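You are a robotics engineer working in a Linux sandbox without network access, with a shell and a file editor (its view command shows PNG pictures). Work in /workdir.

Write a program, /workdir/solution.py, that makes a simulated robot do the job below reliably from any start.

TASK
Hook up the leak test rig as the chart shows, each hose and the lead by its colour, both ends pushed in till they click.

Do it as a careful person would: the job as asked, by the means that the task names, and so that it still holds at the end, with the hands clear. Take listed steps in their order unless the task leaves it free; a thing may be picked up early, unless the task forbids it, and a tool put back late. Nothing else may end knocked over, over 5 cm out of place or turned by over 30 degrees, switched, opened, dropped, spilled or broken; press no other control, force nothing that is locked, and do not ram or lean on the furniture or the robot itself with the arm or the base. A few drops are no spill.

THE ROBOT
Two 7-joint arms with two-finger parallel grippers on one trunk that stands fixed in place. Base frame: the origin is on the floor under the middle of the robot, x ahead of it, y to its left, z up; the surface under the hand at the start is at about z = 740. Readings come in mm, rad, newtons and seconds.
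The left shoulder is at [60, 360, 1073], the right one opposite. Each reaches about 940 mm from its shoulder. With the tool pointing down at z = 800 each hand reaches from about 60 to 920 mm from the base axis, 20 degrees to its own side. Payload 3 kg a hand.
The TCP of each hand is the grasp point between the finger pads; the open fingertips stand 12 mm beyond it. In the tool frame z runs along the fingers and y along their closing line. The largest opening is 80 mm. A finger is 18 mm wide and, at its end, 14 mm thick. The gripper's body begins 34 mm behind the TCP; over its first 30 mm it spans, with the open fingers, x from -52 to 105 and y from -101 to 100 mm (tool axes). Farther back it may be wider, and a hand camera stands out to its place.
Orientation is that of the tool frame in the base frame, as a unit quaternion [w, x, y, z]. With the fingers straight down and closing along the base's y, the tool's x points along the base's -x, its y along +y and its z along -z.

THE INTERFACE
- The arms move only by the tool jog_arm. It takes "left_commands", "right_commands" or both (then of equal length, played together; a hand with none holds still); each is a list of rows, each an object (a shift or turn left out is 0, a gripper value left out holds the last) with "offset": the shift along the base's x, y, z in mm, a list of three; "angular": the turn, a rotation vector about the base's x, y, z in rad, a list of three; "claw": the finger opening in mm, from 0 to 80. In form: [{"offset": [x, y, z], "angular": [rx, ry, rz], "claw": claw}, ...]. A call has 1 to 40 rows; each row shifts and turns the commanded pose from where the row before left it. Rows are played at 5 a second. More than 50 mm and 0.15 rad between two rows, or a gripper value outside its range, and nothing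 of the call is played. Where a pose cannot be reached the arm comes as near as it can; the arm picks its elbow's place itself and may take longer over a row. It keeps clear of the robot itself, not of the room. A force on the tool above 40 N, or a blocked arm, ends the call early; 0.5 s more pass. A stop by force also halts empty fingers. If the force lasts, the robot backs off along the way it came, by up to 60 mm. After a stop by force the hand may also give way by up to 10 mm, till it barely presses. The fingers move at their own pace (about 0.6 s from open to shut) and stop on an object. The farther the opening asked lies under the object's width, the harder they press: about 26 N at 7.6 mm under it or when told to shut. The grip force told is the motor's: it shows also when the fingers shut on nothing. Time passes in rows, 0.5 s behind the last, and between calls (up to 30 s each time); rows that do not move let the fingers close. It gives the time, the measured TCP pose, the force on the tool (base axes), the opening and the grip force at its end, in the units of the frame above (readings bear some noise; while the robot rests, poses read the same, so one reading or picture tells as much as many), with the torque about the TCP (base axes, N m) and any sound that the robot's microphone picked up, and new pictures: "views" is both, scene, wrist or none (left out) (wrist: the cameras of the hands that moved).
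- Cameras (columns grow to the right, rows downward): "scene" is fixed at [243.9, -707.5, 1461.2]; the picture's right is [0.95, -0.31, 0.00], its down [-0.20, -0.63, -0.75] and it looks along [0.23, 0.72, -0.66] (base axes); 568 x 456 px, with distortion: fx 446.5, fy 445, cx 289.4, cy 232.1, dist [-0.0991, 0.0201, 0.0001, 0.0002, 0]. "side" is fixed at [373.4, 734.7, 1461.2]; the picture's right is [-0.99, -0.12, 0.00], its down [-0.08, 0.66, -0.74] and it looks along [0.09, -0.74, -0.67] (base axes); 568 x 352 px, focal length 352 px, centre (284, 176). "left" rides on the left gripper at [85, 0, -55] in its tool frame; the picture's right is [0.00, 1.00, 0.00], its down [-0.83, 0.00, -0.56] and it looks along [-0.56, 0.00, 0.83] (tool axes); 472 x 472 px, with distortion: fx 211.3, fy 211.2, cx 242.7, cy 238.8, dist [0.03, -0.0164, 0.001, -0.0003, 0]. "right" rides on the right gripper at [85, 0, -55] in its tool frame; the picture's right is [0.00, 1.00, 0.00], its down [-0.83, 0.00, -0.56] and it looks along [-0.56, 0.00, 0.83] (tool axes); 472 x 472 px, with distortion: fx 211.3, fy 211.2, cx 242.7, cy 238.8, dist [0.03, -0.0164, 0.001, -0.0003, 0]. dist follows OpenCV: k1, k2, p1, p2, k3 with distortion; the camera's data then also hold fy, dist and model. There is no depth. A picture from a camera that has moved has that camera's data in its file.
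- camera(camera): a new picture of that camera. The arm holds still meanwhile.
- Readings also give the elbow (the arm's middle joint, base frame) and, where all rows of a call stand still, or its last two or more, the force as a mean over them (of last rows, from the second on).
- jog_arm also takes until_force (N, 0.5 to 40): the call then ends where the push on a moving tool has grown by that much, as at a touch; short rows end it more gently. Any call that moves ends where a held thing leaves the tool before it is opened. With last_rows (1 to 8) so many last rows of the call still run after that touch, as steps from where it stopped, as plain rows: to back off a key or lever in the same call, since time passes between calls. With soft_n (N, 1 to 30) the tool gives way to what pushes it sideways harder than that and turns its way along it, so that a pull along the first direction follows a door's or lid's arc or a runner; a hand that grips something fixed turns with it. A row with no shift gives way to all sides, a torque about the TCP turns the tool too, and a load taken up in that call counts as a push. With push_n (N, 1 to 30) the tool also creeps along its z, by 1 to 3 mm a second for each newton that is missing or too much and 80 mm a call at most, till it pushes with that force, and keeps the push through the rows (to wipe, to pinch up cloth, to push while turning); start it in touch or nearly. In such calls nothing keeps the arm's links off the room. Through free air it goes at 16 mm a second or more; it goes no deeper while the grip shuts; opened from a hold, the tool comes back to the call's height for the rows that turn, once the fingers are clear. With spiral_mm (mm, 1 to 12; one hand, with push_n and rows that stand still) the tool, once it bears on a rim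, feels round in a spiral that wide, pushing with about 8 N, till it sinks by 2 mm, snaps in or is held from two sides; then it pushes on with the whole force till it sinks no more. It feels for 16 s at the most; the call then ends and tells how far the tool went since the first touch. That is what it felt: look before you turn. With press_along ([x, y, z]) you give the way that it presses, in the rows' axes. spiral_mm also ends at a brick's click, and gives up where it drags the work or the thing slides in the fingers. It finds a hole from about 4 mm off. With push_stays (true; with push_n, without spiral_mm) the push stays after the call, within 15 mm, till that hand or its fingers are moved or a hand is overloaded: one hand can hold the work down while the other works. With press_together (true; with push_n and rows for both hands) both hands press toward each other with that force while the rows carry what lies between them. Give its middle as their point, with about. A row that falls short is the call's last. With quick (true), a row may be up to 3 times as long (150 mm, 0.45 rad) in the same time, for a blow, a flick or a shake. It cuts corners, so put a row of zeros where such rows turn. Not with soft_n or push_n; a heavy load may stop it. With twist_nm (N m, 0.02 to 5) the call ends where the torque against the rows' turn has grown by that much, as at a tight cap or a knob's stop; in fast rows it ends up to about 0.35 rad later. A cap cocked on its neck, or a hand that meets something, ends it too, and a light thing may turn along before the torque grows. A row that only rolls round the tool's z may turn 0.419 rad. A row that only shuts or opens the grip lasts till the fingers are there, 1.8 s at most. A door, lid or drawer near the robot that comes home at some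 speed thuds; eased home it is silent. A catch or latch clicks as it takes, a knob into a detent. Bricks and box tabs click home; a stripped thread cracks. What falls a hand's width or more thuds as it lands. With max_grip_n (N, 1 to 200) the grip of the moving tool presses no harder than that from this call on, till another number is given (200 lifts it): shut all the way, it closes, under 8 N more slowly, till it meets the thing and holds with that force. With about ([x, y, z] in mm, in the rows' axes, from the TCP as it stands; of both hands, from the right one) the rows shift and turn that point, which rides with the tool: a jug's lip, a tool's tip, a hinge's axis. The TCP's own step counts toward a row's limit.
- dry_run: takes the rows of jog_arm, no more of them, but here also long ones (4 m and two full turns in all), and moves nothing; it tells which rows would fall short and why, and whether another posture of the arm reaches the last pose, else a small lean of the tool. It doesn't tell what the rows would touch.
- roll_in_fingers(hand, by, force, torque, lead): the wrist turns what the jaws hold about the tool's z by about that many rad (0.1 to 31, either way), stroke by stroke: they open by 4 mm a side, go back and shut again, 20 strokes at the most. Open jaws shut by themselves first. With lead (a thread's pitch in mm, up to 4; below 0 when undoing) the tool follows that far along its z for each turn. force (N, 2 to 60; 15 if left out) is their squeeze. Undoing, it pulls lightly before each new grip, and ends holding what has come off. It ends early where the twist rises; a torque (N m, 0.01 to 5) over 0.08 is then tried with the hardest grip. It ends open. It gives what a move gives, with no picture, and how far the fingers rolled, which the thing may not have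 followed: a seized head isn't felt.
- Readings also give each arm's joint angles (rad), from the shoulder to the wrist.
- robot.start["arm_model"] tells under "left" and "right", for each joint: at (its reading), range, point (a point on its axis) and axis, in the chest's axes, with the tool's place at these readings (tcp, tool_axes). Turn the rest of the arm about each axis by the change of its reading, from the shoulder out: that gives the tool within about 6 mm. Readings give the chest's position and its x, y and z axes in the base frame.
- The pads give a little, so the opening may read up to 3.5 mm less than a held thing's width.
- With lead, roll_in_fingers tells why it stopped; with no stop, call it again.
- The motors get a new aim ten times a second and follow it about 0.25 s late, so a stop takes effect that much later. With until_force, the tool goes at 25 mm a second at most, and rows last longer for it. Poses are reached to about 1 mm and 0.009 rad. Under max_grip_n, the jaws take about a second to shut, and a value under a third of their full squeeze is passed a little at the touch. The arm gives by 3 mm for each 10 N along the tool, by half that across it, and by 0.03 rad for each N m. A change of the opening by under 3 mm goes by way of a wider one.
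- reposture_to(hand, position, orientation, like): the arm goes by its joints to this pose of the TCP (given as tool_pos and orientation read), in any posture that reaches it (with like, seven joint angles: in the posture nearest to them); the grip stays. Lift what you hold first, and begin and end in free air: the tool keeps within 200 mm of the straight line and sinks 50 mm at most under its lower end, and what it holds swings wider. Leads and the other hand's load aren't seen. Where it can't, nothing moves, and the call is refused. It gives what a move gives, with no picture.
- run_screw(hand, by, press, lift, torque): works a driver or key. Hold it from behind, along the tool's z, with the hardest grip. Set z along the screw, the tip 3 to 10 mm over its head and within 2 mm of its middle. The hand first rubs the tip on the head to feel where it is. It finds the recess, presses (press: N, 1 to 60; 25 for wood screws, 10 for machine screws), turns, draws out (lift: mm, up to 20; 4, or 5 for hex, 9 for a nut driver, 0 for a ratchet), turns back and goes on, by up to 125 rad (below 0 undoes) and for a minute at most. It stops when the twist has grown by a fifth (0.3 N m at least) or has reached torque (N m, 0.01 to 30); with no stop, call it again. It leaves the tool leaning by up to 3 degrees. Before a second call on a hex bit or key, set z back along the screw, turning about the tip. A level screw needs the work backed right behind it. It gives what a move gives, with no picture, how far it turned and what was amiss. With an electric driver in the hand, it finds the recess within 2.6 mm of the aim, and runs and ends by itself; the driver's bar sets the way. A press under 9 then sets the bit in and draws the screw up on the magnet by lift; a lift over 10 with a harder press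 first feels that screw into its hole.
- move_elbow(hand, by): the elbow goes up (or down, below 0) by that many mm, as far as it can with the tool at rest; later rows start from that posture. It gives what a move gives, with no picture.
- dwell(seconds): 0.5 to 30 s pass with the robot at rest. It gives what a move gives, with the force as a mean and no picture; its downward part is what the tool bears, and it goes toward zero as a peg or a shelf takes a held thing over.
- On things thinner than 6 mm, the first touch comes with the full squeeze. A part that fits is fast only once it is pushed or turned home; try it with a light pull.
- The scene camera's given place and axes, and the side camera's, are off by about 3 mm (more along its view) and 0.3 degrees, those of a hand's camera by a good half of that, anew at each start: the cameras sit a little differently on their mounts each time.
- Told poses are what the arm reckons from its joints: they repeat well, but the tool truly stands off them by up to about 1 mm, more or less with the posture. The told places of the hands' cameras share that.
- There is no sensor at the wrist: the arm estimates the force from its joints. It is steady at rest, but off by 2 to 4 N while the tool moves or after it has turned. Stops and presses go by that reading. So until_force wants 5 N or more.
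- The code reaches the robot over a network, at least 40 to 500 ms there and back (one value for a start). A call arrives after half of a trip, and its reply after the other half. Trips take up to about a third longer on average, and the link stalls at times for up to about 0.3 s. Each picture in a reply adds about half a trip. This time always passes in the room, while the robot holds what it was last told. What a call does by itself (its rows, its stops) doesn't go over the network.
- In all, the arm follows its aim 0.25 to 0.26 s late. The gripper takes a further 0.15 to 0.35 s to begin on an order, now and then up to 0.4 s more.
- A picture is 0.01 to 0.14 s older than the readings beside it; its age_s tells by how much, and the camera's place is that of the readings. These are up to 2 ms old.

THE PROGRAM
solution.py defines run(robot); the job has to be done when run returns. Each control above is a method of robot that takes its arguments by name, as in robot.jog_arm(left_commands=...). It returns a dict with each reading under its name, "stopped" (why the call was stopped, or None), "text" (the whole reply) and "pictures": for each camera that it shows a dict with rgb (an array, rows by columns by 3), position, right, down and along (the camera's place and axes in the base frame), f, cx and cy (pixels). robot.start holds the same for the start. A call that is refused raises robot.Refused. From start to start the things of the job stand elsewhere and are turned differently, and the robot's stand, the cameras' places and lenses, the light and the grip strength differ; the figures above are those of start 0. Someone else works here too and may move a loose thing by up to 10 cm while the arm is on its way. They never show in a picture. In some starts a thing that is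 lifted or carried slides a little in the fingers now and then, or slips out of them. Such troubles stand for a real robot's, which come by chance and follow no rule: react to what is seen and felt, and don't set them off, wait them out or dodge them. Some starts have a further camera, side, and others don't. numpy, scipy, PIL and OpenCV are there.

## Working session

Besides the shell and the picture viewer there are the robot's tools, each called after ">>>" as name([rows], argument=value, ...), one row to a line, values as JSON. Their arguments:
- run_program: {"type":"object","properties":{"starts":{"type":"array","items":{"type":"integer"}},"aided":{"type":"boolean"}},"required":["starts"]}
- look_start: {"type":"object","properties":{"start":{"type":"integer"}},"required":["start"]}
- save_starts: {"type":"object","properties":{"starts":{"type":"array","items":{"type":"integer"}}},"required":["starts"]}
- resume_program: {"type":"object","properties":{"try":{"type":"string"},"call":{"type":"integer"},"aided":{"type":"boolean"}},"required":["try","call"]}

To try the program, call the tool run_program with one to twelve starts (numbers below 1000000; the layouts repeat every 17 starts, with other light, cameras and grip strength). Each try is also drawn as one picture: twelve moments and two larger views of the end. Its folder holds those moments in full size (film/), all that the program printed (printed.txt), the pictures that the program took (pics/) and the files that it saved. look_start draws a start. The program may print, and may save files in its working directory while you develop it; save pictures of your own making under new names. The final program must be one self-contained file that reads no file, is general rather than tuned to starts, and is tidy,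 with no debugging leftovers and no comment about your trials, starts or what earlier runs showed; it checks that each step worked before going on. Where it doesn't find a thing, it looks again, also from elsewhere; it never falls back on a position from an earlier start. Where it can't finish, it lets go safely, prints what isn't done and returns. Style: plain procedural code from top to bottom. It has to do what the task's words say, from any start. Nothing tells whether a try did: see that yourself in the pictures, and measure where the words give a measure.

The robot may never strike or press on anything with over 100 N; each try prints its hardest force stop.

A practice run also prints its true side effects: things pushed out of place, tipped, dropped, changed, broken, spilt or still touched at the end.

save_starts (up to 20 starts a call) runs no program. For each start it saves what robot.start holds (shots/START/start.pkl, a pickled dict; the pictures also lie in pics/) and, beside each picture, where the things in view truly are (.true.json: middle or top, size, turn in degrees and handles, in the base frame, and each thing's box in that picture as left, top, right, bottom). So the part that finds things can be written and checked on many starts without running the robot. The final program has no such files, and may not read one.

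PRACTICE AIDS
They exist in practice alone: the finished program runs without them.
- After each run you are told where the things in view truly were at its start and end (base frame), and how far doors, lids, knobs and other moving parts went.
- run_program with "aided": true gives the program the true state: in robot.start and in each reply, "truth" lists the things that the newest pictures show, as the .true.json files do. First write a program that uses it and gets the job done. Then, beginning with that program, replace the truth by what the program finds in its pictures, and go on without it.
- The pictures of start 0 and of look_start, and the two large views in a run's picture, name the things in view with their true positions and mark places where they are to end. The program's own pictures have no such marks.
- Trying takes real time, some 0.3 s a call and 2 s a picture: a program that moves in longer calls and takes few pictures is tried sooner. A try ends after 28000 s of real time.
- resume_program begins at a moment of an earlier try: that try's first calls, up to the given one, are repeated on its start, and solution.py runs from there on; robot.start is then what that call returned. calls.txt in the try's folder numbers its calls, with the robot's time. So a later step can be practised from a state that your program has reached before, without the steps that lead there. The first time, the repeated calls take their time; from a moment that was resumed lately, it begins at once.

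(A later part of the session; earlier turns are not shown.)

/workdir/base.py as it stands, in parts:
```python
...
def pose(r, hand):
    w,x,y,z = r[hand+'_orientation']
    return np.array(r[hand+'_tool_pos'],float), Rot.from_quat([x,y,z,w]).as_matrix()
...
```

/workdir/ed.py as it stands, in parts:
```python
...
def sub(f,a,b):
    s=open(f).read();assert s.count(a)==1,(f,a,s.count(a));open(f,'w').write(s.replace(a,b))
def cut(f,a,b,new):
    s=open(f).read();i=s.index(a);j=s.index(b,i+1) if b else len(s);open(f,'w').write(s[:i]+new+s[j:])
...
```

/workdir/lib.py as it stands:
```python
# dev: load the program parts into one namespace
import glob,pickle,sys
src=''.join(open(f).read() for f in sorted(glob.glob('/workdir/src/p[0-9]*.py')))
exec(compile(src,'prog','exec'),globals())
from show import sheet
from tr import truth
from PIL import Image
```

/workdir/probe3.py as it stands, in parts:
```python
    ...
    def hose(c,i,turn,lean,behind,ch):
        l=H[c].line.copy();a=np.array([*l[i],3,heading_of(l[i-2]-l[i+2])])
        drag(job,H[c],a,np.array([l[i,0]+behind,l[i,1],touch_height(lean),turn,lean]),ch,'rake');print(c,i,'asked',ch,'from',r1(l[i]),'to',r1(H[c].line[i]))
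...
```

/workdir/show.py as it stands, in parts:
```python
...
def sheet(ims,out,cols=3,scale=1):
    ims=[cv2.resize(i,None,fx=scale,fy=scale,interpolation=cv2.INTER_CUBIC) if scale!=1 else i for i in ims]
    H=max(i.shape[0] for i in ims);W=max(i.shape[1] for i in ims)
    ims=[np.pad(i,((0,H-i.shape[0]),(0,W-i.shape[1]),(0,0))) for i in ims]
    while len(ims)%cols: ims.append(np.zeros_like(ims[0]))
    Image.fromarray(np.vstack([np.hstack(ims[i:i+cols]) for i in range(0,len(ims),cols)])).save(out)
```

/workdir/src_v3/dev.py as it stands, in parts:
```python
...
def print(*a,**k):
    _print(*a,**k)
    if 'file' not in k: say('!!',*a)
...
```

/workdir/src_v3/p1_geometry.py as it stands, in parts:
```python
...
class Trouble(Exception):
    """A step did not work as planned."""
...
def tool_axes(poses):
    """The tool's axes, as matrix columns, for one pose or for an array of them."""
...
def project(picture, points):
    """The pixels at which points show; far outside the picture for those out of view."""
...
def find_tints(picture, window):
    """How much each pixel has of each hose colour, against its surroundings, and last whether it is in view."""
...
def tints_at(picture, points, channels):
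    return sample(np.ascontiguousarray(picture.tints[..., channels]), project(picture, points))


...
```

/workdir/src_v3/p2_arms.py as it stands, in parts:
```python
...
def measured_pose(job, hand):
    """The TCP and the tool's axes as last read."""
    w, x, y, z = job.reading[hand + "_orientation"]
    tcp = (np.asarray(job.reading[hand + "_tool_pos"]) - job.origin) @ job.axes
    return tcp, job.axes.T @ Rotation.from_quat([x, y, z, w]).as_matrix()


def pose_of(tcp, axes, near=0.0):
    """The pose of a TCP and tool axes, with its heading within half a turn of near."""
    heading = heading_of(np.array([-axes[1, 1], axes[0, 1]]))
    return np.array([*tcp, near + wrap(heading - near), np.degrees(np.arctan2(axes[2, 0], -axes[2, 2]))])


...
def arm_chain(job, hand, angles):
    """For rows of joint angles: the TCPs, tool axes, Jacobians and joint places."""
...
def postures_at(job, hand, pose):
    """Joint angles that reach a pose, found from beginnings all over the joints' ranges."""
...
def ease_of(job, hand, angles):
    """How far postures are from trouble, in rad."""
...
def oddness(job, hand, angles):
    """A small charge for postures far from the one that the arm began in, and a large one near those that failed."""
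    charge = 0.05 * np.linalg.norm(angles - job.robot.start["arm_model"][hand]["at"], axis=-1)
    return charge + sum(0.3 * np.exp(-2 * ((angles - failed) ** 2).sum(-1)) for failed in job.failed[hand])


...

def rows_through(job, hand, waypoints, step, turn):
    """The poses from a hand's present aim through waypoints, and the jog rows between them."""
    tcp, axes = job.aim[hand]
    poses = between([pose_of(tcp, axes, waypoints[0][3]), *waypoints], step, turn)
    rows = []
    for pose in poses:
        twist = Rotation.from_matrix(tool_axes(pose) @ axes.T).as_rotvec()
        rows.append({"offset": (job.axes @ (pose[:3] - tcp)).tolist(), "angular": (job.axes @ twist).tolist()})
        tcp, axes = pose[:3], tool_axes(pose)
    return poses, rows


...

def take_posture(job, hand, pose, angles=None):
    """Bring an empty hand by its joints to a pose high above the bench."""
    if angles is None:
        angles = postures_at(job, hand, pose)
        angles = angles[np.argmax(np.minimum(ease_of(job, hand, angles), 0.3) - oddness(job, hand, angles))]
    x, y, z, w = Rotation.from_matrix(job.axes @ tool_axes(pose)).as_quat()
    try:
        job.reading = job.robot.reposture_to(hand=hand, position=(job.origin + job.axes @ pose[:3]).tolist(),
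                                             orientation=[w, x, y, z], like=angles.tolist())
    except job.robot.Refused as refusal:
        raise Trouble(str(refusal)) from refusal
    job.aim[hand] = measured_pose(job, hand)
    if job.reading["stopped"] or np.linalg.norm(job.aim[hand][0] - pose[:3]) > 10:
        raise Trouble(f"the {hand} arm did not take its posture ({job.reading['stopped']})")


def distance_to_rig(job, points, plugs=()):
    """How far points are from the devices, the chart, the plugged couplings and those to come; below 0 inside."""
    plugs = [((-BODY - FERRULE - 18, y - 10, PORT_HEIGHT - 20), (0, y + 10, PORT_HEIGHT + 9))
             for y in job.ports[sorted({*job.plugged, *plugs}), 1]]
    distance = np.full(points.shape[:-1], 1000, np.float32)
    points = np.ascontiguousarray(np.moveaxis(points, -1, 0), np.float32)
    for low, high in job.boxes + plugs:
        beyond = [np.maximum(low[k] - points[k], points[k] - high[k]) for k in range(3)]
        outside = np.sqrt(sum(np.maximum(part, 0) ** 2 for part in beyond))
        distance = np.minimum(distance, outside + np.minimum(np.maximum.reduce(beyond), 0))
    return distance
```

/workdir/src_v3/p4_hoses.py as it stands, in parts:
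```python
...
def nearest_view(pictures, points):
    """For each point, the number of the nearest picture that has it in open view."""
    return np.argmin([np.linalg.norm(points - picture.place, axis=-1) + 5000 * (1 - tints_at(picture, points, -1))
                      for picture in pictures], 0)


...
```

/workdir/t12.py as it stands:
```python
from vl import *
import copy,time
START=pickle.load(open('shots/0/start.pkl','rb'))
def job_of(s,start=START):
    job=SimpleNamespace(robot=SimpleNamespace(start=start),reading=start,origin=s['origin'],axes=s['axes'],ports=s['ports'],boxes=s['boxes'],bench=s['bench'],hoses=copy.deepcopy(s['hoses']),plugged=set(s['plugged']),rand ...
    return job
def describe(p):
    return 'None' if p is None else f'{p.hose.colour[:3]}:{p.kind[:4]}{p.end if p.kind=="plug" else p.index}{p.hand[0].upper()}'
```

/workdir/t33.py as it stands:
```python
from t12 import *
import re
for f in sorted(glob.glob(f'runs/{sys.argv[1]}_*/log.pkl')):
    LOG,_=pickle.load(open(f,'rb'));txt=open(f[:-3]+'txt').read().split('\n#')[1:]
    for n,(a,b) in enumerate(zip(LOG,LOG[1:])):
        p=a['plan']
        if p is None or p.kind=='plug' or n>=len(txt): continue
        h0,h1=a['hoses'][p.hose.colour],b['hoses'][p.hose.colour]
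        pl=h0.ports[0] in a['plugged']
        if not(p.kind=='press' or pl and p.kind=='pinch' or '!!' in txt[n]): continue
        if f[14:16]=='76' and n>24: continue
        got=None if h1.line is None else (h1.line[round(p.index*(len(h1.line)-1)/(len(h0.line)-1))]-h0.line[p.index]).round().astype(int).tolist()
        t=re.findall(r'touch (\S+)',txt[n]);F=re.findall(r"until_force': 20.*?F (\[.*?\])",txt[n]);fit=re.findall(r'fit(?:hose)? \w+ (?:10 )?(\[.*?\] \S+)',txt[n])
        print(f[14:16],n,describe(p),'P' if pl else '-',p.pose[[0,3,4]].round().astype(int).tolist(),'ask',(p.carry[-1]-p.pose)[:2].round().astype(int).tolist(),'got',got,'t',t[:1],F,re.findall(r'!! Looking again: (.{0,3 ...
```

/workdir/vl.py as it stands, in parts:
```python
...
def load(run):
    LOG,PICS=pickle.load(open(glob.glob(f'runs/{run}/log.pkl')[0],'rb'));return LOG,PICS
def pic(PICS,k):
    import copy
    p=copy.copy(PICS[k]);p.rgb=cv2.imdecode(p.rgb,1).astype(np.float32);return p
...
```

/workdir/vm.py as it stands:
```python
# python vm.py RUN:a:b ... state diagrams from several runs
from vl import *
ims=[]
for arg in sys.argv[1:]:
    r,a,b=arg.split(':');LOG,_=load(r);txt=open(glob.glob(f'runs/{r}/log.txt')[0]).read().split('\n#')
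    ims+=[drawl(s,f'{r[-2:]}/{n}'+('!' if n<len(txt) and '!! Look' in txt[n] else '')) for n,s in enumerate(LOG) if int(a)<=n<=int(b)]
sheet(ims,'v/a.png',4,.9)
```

```bash
cd /workdir
cut -c1-60 v/r1.txt | head -40; cat sim.py roll.py; nproc
```

```text
100: plugged 10 steps 20 cpu 131 edge 44 o=[509, -13] 
101: plugged 10 steps 24 cpu 137 edge 29 o=[609, -13] 
102: plugged 10 steps 21 cpu 69 edge 20 o=[659, 87] 
103: plugged 10 steps 23 cpu 107 edge 28 o=[609, -113] 
104: plugged 10 steps 23 cpu 107 edge 15 o=[709, 37] 
105: plugged 10 steps 30 cpu 220 edge -275 o=[559, -63] 
107: plugged 10 steps 21 cpu 75 edge 22 o=[659, -113] 
106: plugged 10 steps 33 cpu 262 edge 17 o=[509, 87] 
108: plugged 10 steps 31 cpu 137 edge 20 o=[709, -113] 
109: plugged 10 steps 25 cpu 198 edge 37 o=[559, 37] 
110: plugged 10 steps 22 cpu 122 edge 38 o=[509, 87] 
112: plugged 10 steps 24 cpu 89 edge 19 o=[609, -63] 
111: plugged 10 steps 37 cpu 190 edge 31 o=[509, 87] 
114: plugged 9 steps 25 cpu 84 edge -16 o=[659, -13] 
113: plugged 10 steps 26 cpu 173 edge 28 o=[509, -113] 
115: plugged 10 steps 22 cpu 98 edge 43 o=[609, -113] 
116: plugged 10 steps 23 cpu 80 edge 54 o=[709, 87] 
118: plugged 10 steps 23 cpu 103 edge 43 o=[559, -13] 
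117: plugged 6 steps 49 cpu 184 edge 37 o=[709, -113] 
119: plugged 10 steps 22 cpu 136 edge 45 o=[509, -13] 
120: plugged 10 steps 22 cpu 120 edge 38 o=[509, -13] 
121: plugged 10 steps 24 cpu 109 edge 44 o=[609, -63] 
122: plugged 10 steps 25 cpu 155 edge 37 o=[559, 37] 
124: plugged 10 steps 22 cpu 74 edge 19 o=[659, 87] 
123: plugged 9 steps 39 cpu 215 edge -242 o=[559, 87] 
125: plugged 10 steps 19 cpu 43 edge 35 o=[659, -63] 
127: plugged 10 steps 25 cpu 88 edge 28 o=[659, -13] 
126: plugged 10 steps 32 cpu 169 edge 29 o=[509, -113] 
128: plugged 10 steps 23 cpu 74 edge 17 o=[659, -13] 
129: plugged 8 steps 22 cpu 110 edge 34 o=[709, 37] 
130: plugged 10 steps 21 cpu 109 edge 31 o=[559, -113] 
# dev: my own toy model of five hoses on a bench (rig frame, mm outside, m inside), for testing the planner
import mujoco,numpy as np
from scipy.spatial.transform import Rotation as Rot
COL=("yellow","red","blue","green","black");N=20;L=0.022
def build(boxes,bench,EI=5e-4,mu=0.6,mc=0.010,black=0.33,seed=0,fl=0):
    r=np.random.default_rng(seed);s='';eq=''
    for c in COL:
        rad=0.0025 if c=='black' else 0.003;k=EI/L*(black if c=='black' else 1)
        def coup(sg,x0): return (f'<geom type="cylinder" size=".0075" fromto="{x0-.014} 0 0 {x0+.014} 0 0" mass="{mc}"/>'
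            f'<geom type="capsule" size=".0032" fromto="{x0+sg*.014} 0 0 {x0+sg*.027} 0 0" mass="0.0005"/><geom type="capsule" size=".0038" fromto="{x0-sg*.014} 0 0 {x0-sg*.021} 0 0" mass="0.0005"/>')
        j=f'<joint type="ball" stiffness="{k}" damping="{k*0.05}" armature="1e-5" frictionloss="{fl}" solreffriction="0.006 1" solimpfriction="0.99 0.999 0.001"/>'
        s+=f'<body name="{c}0"><freejoint/>'+coup(-1,0)
        for i in range(N): s+=f'<body name="{c}{i+1}" pos="{0.024 if i==0 else L} 0 0" euler="0 {r.normal()*1} {r.normal()*2}">{j}<geom type="capsule" size="{rad}" fromto="0 0 0 {L} 0 0" mass="{0.06*L}"/>'
        s+=f'<body name="{c}{N+1}" pos="{L} 0 0">{j}'+coup(1,0.024)+'</body>'*(N+2)
    for n in range(11): eq+=f'<weld name="w{n}" body1="m{n}" body2="red0" active="false" solref="0.01 1" solimp=".98 .999 .001" torquescale="0.2"/>'
    mo=''.join(f'<body name="m{n}" mocap="true"/>' for n in range(11))+'<body name="fin" mocap="true" pos="0 0 1"><geom type="box" size=".009 .014 .03" pos="0 0 .03" contype="2" conaffinity="0"/></body>'
    bx=''.join(f'<geom type="box" pos="{" ".join(map(str,(np.array(a)+b)/2000))}" size="{" ".join(map(str,(np.array(b)-a)/2000))}" contype="2" conaffinity="0"/>' for a,b in ([(a[0]+8,*a[1:]),b] for a,b in boxes[:6]))
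    f,l,rr=bench.front/1e3,bench.left/1e3,bench.right/1e3
    xml=f'''<mujoco><option timestep="0.003" integrator="implicitfast" iterations="20" tolerance="1e-6" jacobian="sparse" solver="Newton"/><default><geom friction="{mu}" conaffinity="3" solref="0.008 1"/></default>
    <worldbody><geom type="box" pos="{(f+.4)/2} {(l+rr)/2} -.02" size="{(.4-f)/2} {(l-rr)/2} .02" contype="2" conaffinity="0"/><geom type="plane" pos="0 0 -.74" size="3 3 1" contype="2" conaffinity="0"/>{bx}{mo}{s}</worldbody><equality>{eq}</equality></mujoco>'''
    return mujoco.MjModel.from_xml_string(xml)
def q(R): x,y,z,w=R.as_quat();return np.array([w,x,y,z])
def rq(a): return Rot.from_quat([*a[1:],a[0]])
def yaw(d): return Rot.from_euler('z',d,degrees=True)
class World:
    def __init__(s,lines,order,boxes,bench,**k):
        s.m=m=build(boxes,bench,**k);s.d=d=mujoco.MjData(m);s.b={c:[m.body(f'{c}{i}').id for i in range(N+2)] for c in COL};s.plugs={}
        for c in COL:
            p=lines[c]/1e3;a=np.r_[0,np.cumsum(np.linalg.norm(np.diff(p,axis=0),axis=1))];t=np.r_[0,0.024+L*np.arange(N+1),0.048+L*N];t=t/t[-1]*a[-1]
            z=np.interp(t,a,p[:,0])+1j*np.interp(t,a,p[:,1]);ang=np.degrees(np.angle(np.diff(z)))
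            for i,b in enumerate(s.b[c]):
                adr=m.jnt_qposadr[m.body_jntadr[b]]
                if i==0: d.qpos[adr:adr+7]=[*p[0],0.008+0.011*order.index(c),*q(yaw(ang[0]))]
                else: d.qpos[adr:adr+4]=q(rq(m.body_quat[b]).inv()*yaw(ang[i]-ang[i-1]))
        k=m.jnt_stiffness.copy();m.jnt_stiffness[:]=0;s.run(0.25);m.jnt_stiffness[:]=k;s.run(0.2)
    def run(s,t): mujoco.mj_step(s.m,s.d,int(t/s.m.opt.timestep))
    def pts(s,c):
        p=s.d.xpos[s.b[c]];return np.vstack([p,p[-1]+s.d.xmat[s.b[c][-1]].reshape(3,3)[:,0]*0.024])*1e3
    def coupling(s,c,e):
        ax=s.d.xmat[s.b[c][-e]].reshape(3,3)[:,0]*(2*e-1);return np.array([*s.pts(c)[-e][:2],8.5,np.degrees(np.arctan2(ax[1],ax[0]))])
    def weld(s,n,b,pos,head):
        m,d=s.m,s.d;d.mocap_pos[n]=pos;d.mocap_quat[n]=q(yaw(head));m.eq_obj2id[n]=b;R=yaw(head).inv()
        m.eq_data[n,:3]=0;m.eq_data[n,3:6]=R.apply(d.xpos[b]-pos);m.eq_data[n,6:10]=q(R*rq(d.xquat[b]));d.eq_active[n]=1
    def carry(s,n,ways,finger=None,v=0.25):
        m,d=s.m,s.d
        for a,b in zip(ways,ways[1:]):
            k=max(2,int(max(np.linalg.norm(b[:3]-a[:3])/1e3/v,abs(b[3]-a[3])/90)/0.009))
            for u in np.arange(1,k+1)/k:
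                p=a+(b-a)*u;d.mocap_pos[n]=p[:3]/1e3;h=np.radians(p[3])/2;d.mocap_quat[n]=np.cos(h),0,0,np.sin(h)
                if finger is not None: d.mocap_pos[11]=*d.mocap_pos[n][:2],finger/1e3
                mujoco.mj_step(m,d,3)
                for port in list(s.plugs):
                    f=d.efc_force[(d.efc_type==0)&(d.efc_id==port)]
                    if len(f) and np.linalg.norm(f[:3])>12: d.eq_active[port]=0;del s.plugs[port]
        d.mocap_pos[11]=0,0,1
    def body_near(s,c,xy):
        p=s.pts(c);mid=np.vstack([p[0],(p[1:-2]+p[2:-1])/2,p[-1]]);i=np.linalg.norm(mid[:,:2]-xy,axis=1).argmin();return i,mid[i]
    def pull(s,c,anchor,carry,lift):
        i,p=s.body_near(c,anchor[:2]);s.weld(10,s.b[c][i],np.r_[anchor[:2],p[2]]/1e3,0)
        w=[np.array([*(anchor[:2]+x[:2]-carry[0][:2]),p[2]+lift,x[3]-carry[0][3]]) for x in carry];base=7.5 if i in(0,N+1) else 3
        s.carry(10,[w[0]-(0,0,lift,0),*w,*([np.r_[w[-1][:2],base+3,w[-1][3]]] if lift else [])],None if lift else p[2]+base+1.5)
        s.run(0.1);s.d.eq_active[10]=0;s.run(0.5)
    def plug(s,c,anchor,carry,port,y):
        i,p=s.body_near(c,anchor[:2]);i=0 if i<N/2 else N+1;s.weld(port,s.b[c][i],p/1e3,anchor[3])
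        w=[np.array([x[0]+7*np.cos(np.radians(x[3])),x[1]+7*np.sin(np.radians(x[3])),x[2]-7.5,x[3]]) for x in carry[:-1]]
        s.carry(port,[np.r_[p,anchor[3]],*w,np.array([-45,y,50,0]),np.array([-24,y,50,0])]);s.plugs[port]=c,int(i>0);s.run(0.4)
# planner rollouts in my toy model: python roll.py seeds...  (seed<17: as logged layouts if known, else random)
from t12 import *
import sim,os
SRC={}
for s in (51,52,53,54,55,57,58,59,60,61,62): SRC[s]=pickle.load(open(f'v/init{s}.pkl','rb')) if os.path.exists(f'v/init{s}.pkl') else None
for s in SRC:
    if SRC[s] is None:
        LOG,PICS=load(f'015_start{s}');st=LOG[0];job=job_of(st);note_layers(job,[find_tints(pic(PICS,st['npic']+o),51) for o in(-3,-2,-1)]);st=dict(st,hoses=job.hoses,plan=None);pickle.dump(st,open(f'v/init{s}.pkl','wb'));SRC[s]=st
def make(seed):
    r=np.random.default_rng(seed)
    st=SRC[seed if seed in SRC else r.choice(list(SRC))];job=job_of(st);job.random=np.random.default_rng(seed)
    lines={c:h.line for c,h in job.hoses.items()};order=sorted(lines,key=lambda c:-len(job.hoses[c].under)-.1*sum(len(job.hoses[u].under) for u in job.hoses[c].under))
    if seed not in SRC:
        L=[]
        for k in range(5):
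            z=SRC[r.choice(list(SRC))];l=sorted(z['hoses'].values(),key=lambda h:h.line[:,0].mean())[k].line.copy()
            if r.random()<.5: l=l*(1,-1)
            L.append(l)
        order=list(r.permutation(sim.COL));lines=dict(zip(r.permutation(sim.COL),L))
        job.origin=np.array([r.choice([509,559,609,659,709]),r.choice([-113,-63,-13,37,87]),740.])
    return job,sim.World(lines,order,job.boxes,job.bench,mu=1,fl=3e-3,EI=1e-3,mc=.015,seed=seed)
def see(job,w):
    job.plugged=set(w.plugs);P={}
    for c,h in job.hoses.items():
        p=w.pts(c);E=[w.coupling(c,e) for e in(0,1)];pl={h.ports.index(k):e for k,(cc,e) in w.plugs.items() if cc==c}
        flip=(lambda k:pl[k]!=k)(next(iter(pl))) if pl else h.side*(p[0,1]-p[-1,1])>0
        if flip: p,E=p[::-1],E[::-1]
        h.ends=[None if e in pl or p[-e,2]<0 else E[e] for e in(0,1)];P[c]=p;q=p[p[:,2]>-2,:2]
        if len(q)<4: h.line=None;continue
        for e in(0,1):
            if p[-e,2]<-2:
                q=q if e else q[::-1];q=np.vstack([q,q[-1]+max(10,488-22*len(q))*unit(heading_of(q[-1]-q[-3]))]);q=q if e else q[::-1]
        h.line=resample(q);h.under=set()
    for a,b in combinations(job.hoses,2):
        m,al=crossings(P[a][:,:2]@(1,1j),P[b][:,:2]@(1,1j));_,bl=crossings(P[b][:,:2]@(1,1j),P[a][:,:2]@(1,1j))
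        for i,j in zip(*np.nonzero(m)):
            za,zb=P[a][i,2]+al[i,j]*(P[a][i+1,2]-P[a][i,2]),P[b][j,2]+bl[j,i]*(P[b][j+1,2]-P[b][j,2])
            job.hoses[a if za<zb else b].under.add(b if za<zb else a)
def state(job,p): return dict(hoses=copy.deepcopy(job.hoses),plugged=set(job.plugged),ports=job.ports,boxes=job.boxes,bench=job.bench,origin=job.origin,axes=job.axes,plan=copy.deepcopy(p))
def rollout(seed,N=50):
    job,w=make(seed);S=[];o='';cpu=0;edge=99;idle=0
    for n in range(N):
        see(job,w);edge=min(edge,*[edge_room(job,*h.line[[0,-1]].T).min() if h.line is not None else -999 for h in job.hoses.values()])
        t=time.process_time();p=next_plan(job) if len(job.plugged)<10 else None;cpu+=time.process_time()-t;S.append(state(job,p))
        if p is None:
            idle+=1
            if len(job.plugged)==10 or idle>2: break
            continue
        o+=' '+describe(p).replace(':','.')[:-1];h=p.hose
        if p.kind=='plug': w.plug(h.colour,p.anchor,p.carry,h.ports[p.end],job.ports[h.ports[p.end],1])
        else: h.pulls.append(p.index);w.pull(h.colour,p.anchor,p.carry,0 if p.kind=='press' else 32)
    pickle.dump(S,open(f'v/roll{seed}.pkl','wb'))
    return f'{seed}: plugged {len(job.plugged)} steps {n} cpu {cpu:.0f} edge {edge:.0f} o={job.origin[:2].round().astype(int).tolist()}',o
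if __name__=='__main__':
    from multiprocessing import Pool
    with Pool(2) as P:
        for a,o in P.imap_unordered(rollout,[int(s) for s in sys.argv[1:] if s!='v']): print(a,o if 'v' in sys.argv else '',flush=True)
2
```

```bash
cd /workdir && python vm.py 018_start73:2:10 018_start73:15:21 018_start70:24:35
```

```text
(no output)
```

View /workdir/v/a.png

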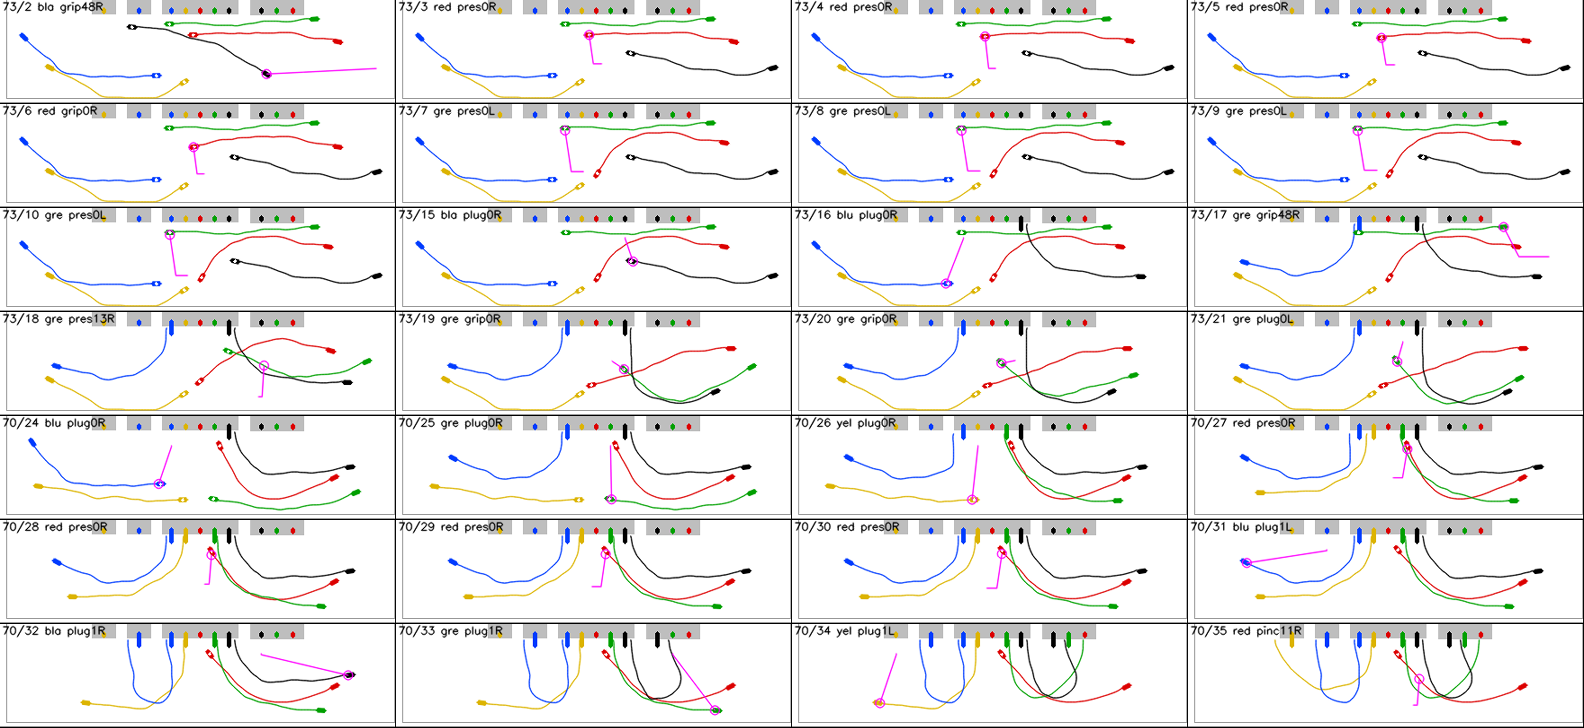

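```bash
cd /workdir && cat vl.py | head -30; python - <<'E'
from t12 import *
LOG,PICS=load('018_start76');ims=[]
for n,offs in((23,(-3,-2,0)),(15,(-3,-2,0))):
    s=LOG[n];p=s['plan'];print(describe(p),p.anchor.round(),p.pose.round())
    for o in offs:
        q=pic(PICS,s['npic']+o);im=q.rgb.astype(np.uint8).copy()
        for u in project(q,np.insert(s['hoses'][p.hose.colour].line,2,3,1)): cv2.circle(im,tuple(u.round().astype(int)),1,(255,0,255),-1)
        cv2.circle(im,tuple(project(q,p.anchor[:3]).round().astype(int)),6,(0,0,0),1)
        ims.append(im[::-1,::-1].copy());print(q.place.round())
sheet(ims,'v/b.png',3)
E
```

```text
# python vl.py RUN first last : state diagrams
from lib import *
RGB=dict(yellow=(220,180,0),red=(220,0,0),blue=(0,60,255),green=(0,160,0),black=(0,0,0))
def load(run):
    LOG,PICS=pickle.load(open(glob.glob(f'runs/{run}/log.pkl')[0],'rb'));return LOG,PICS
def pic(PICS,k):
    import copy
    p=copy.copy(PICS[k]);p.rgb=cv2.imdecode(p.rgb,1).astype(np.float32);return p
def drawl(s,n=None,k=3.0):
    im=np.full((int(345/k),int(1320/k),3),255,np.uint8);px=lambda p:(int((660-p[1])/k*8),int((45-p[0])/k*8))
    for lo,hi in s['boxes'][:6]: cv2.rectangle(im,px(lo),px(hi),(190,190,190),-1,8,3)
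    b=s['bench']
    if b: cv2.polylines(im,[np.array([px(p) for p in((50,b.left),(b.front,b.left),(b.front,b.right),(50,b.right))])],False,(150,150,150),1,8,3)
    for h in s['hoses'].values():
        for p in h.ports:
            y=s['ports'][p][1];cv2.line(im,px((-28 if p in s['plugged'] else 6,y)),px((14,y)),RGB[h.colour],3,8,3)
        if h.line is None: continue
        cv2.polylines(im,[np.array([px(p) for p in h.line])],False,RGB[h.colour],1,cv2.LINE_AA,3)
        for i,e in enumerate(h.ends):
            if e is not None:
                cv2.line(im,px(e[:2]-10*unit(e[3])),px(e[:2]+10*unit(e[3])),RGB[h.colour],4,cv2.LINE_AA,3)
                if i==0: cv2.circle(im,px(e),12,(255,255,255),-1,8,3)
    p=s['plan'];t=str(n)
    if p:
        cv2.polylines(im,[np.array([px(q) for q in p.carry])],False,(255,0,255),1,cv2.LINE_AA,3);cv2.circle(im,px(p.pose),40,(255,0,255),1,cv2.LINE_AA,3)
        t+=f' {p.hose.colour[:3]} {p.kind[:4]}{p.end if p.kind=="plug" else p.index}{p.hand[0].upper()}'
    cv2.putText(im,t,(2,11),0,0.4,(0,0,0),1,cv2.LINE_AA);im[-1]=0;im[:,-1]=0
    return im
if __name__=='__main__':
    LOG,PICS=load(sys.argv[1]);a,b=(list(map(int,sys.argv[2:4]))+[0,999])[:2] if len(sys.argv)>3 else (0,999)
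blu:pinc23L [-228.  163.    3.  -16.] [-228.  163.   12.  -16.    0.]
[-231.  -67.  301.]
[-231.  481.  301.]
[-108.  141.  135.]
yel:pinc23L [-166.  194.    3.  -49.] [-166.  194.   12.  -49.    0.]
[-216.    3.  300.]
[-215.  413.  301.]
[-92. 129. 134.]
```

View /workdir/v/b.png

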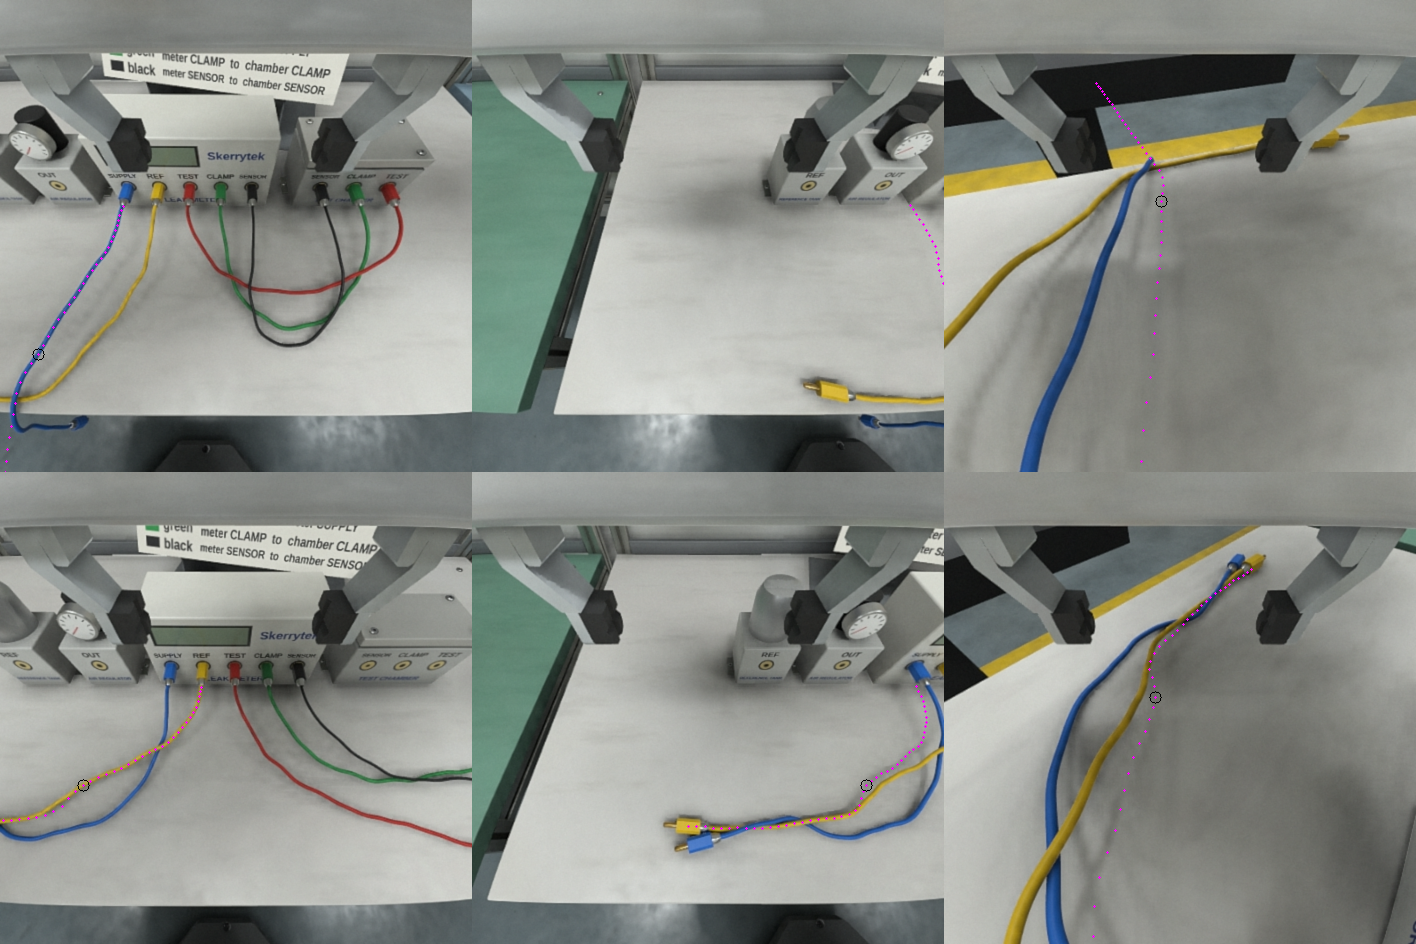

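```bash
cd /workdir && cat > t34.py <<'E'
from t12 import *
import collections
D=collections.defaultdict(lambda:collections.defaultdict(list))
for f in sorted(glob.glob('runs/018_*/log.pkl')):
    LOG,PICS=pickle.load(open(f,'rb'))
    for n,s in enumerate(LOG[:-1]):
        if n==0 or s['plugged']==LOG[n-1]['plugged']: continue
        P=[pic(PICS,s['npic']+o) for o in(-3,-2,-1)]
        if abs(P[0].place[1])>20: continue
        P=[find_tints(p,51) for p in P]
        for h in s['hoses'].values():
            k=sum(p in s['plugged'] for p in h.ports)
            if not k or h.line is None or not (s['plugged']-LOG[n-1]['plugged'])&set(h.ports): continue
            c=COLOURS.index(h.colour)
            for i in range(2,len(h.line)-2,3):
                q=np.r_[h.line[i],4];v=0 if k==2 else nearest_view(P,q[None])[0]
                d=h.line[i+2]-h.line[i-2]
                if abs(d[0])<0.35*np.linalg.norm(d): continue
                o=P[0] if v else P[1+np.argmin([abs(p.place[1]-q[1]) for p in P[1:]])]
                z=np.arange(-6,66.);pts=q+(P[v].place-q)*((z-4)/(P[v].place[2]-4))[:,None]
                t=ndimage.gaussian_filter1d(tints_at(o,pts,c),1.5)
                if t.max()>.45: D[k,h.colour=='black'][i].append(z[t.argmax()])
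for k in sorted(D):
    print(k,' '.join(f'{i}:{np.median(v):.0f}({np.percentile(v,15):.0f}-{np.percentile(v,85):.0f})' for i,v in sorted(D[k].items()) if len(v)>2))
E
OMP_NUM_THREADS=1 python t34.py
```

```text
(1, False) 2:50(50-50) 5:45(45-46) 8:38(37-39) 11:31(30-33) 14:24(22-25) 17:18(16-20) 20:11(7-15) 23:7(6-10) 26:5(4-7)
(1, True) 2:50(49-50) 5:42(42-44) 8:35(28-36) 11:24(23-27) 14:15(15-20) 17:5(5-16)
(2, False) 2:50(49-50) 5:45(44-46) 17:12(11-13) 29:8(7-11) 32:14(12-19) 35:22(20-24) 38:28(27-30) 41:34(33-37) 44:40(40-43) 47:47(46-49) 50:50(49-51)
(2, True) 2:50(49-50) 5:43(42-44) 14:23(18-24) 17:12(8-13) 26:2(2-3) 29:8(5-11) 32:13(10-16) 35:21(17-24) 38:28(25-32) 41:35(32-38) 44:42(40-44) 47:48(47-49)
```

```bash
cd /workdir && cat ed.py && cat > e8.py <<'E'
from ed import *
# --- reposture with a checked sweep
cut(p2,'def take_posture(','def distance_to_rig(','''def sweep_room(job, hand, first, last):
    """How much room an arm has to spare while its joints turn evenly from each first posture to each last one."""
    shares = np.linspace(0, 1, 17)[:, None, None]
    tcp, axes, _, places = arm_chain(job, hand, (first + shares * (last - first)).reshape(-1, 7))
    points = tcp[:, None] + HAND_POINTS[::2] @ axes.transpose(0, 2, 1)
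    room = np.min([distance_to_rig(job, points).min(1) - 35, distance_to_rig(job, places[:, 3:]).min(1) - 90,
                   points[..., 2].min(1) - 120], 0).reshape(len(shares), -1)
    tcp = tcp.reshape(len(shares), -1, 3)
    astray = np.linalg.norm(tcp - tcp[0] - shares * (tcp[-1] - tcp[0]), axis=2)
    return np.min([room, 170 - astray, tcp[..., 2] - tcp[[0, -1], :, 2].min(0) + 40], (0, 1))


def turn_joints(job, hand, tcp, axes, angles):
    """Bring a hand by its joints to a place, in the posture nearest to the angles."""
    x, y, z, w = Rotation.from_matrix(job.axes @ axes).as_quat()
    job.reading = job.robot.reposture_to(hand=hand, position=(job.origin + job.axes @ tcp).tolist(),
                                         orientation=[w, x, y, z], like=angles.tolist())
    job.aim[hand] = measured_pose(job, hand)
    if job.reading["stopped"] or np.linalg.norm(job.aim[hand][0] - tcp) > 10:
        raise Trouble(f"the {hand} arm did not take its posture ({job.reading['stopped']})")


def take_posture(job, hand, pose, angles=None):
    """Bring an empty hand to a pose high above the bench, by way of a second posture if the plain sweep is tight."""
    if angles is None:
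        angles = postures_at(job, hand, pose)
        angles = angles[np.argmax(np.minimum(ease_of(job, hand, angles), 0.3) - oddness(job, hand, angles))]
    now = np.array([job.reading[hand + "_joint angles"]])
    plain = sweep_room(job, hand, now, angles)[0]
    if plain < 0:
        swerves = job.random.normal(size=(300, 7)) * job.random.uniform(0, 0.4, (300, 1))
        stops = now + job.random.uniform(0.3, 0.7, (300, 1)) * (angles - now) + swerves
        room = np.min([sweep_room(job, hand, now, stops), sweep_room(job, hand, stops, angles),
                       200 * ease_of(job, hand, stops)], 0)
        best = np.argmax(np.minimum(room, 20) - 10 * np.linalg.norm(swerves, axis=1))
        if room[best] > plain:
            tcp, axes, _, _ = arm_chain(job, hand, stops[[best]])
            turn_joints(job, hand, tcp[0], axes[0], stops[best])
    turn_joints(job, hand, pose[:3], tool_axes(pose), angles)


''')
sub(p2,'''    rows = []
    for pose in poses:
        twist''','''    roll = Rotation.from_matrix(tool_axes(pose_of(tcp, axes)) @ axes.T).magnitude()
    poses = np.vstack([np.tile(pose_of(tcp, axes, waypoints[0][3]), (int(roll / 0.1) + (roll > 0.015), 1)), poses])
    rows = []
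    for pose in poses:
        twist''')
E
python - <<'E'
import re
s=open('/workdir/src/p2_arms.py').read()
print(s[s.index('def rows_through'):s.index('def jog')])
E
```

```text
import glob
def sub(f,a,b):
    s=open(f).read();assert s.count(a)==1,(f,a,s.count(a));open(f,'w').write(s.replace(a,b))
def cut(f,a,b,new):
    s=open(f).read();i=s.index(a);j=s.index(b,i+1) if b else len(s);open(f,'w').write(s[:i]+new+s[j:])
p1,p2,p3,p4,p5,p6=sorted(glob.glob('src/p[0-9]*.py'))
def rows_through(job, hand, waypoints, step, turn):
    """The poses from a hand's present aim through waypoints, and the jog rows between them."""
    tcp, axes = job.aim[hand]
    poses = between([pose_of(tcp, axes, waypoints[0][3]), *waypoints], step, turn)
    rows = []
    for pose in poses:
        twist = Rotation.from_matrix(tool_axes(pose) @ axes.T).as_rotvec()
        rows.append({"offset": (job.axes @ (pose[:3] - tcp)).tolist(), "angular": (job.axes @ twist).tolist()})
        tcp, axes = pose[:3], tool_axes(pose)
    return poses, rows
```

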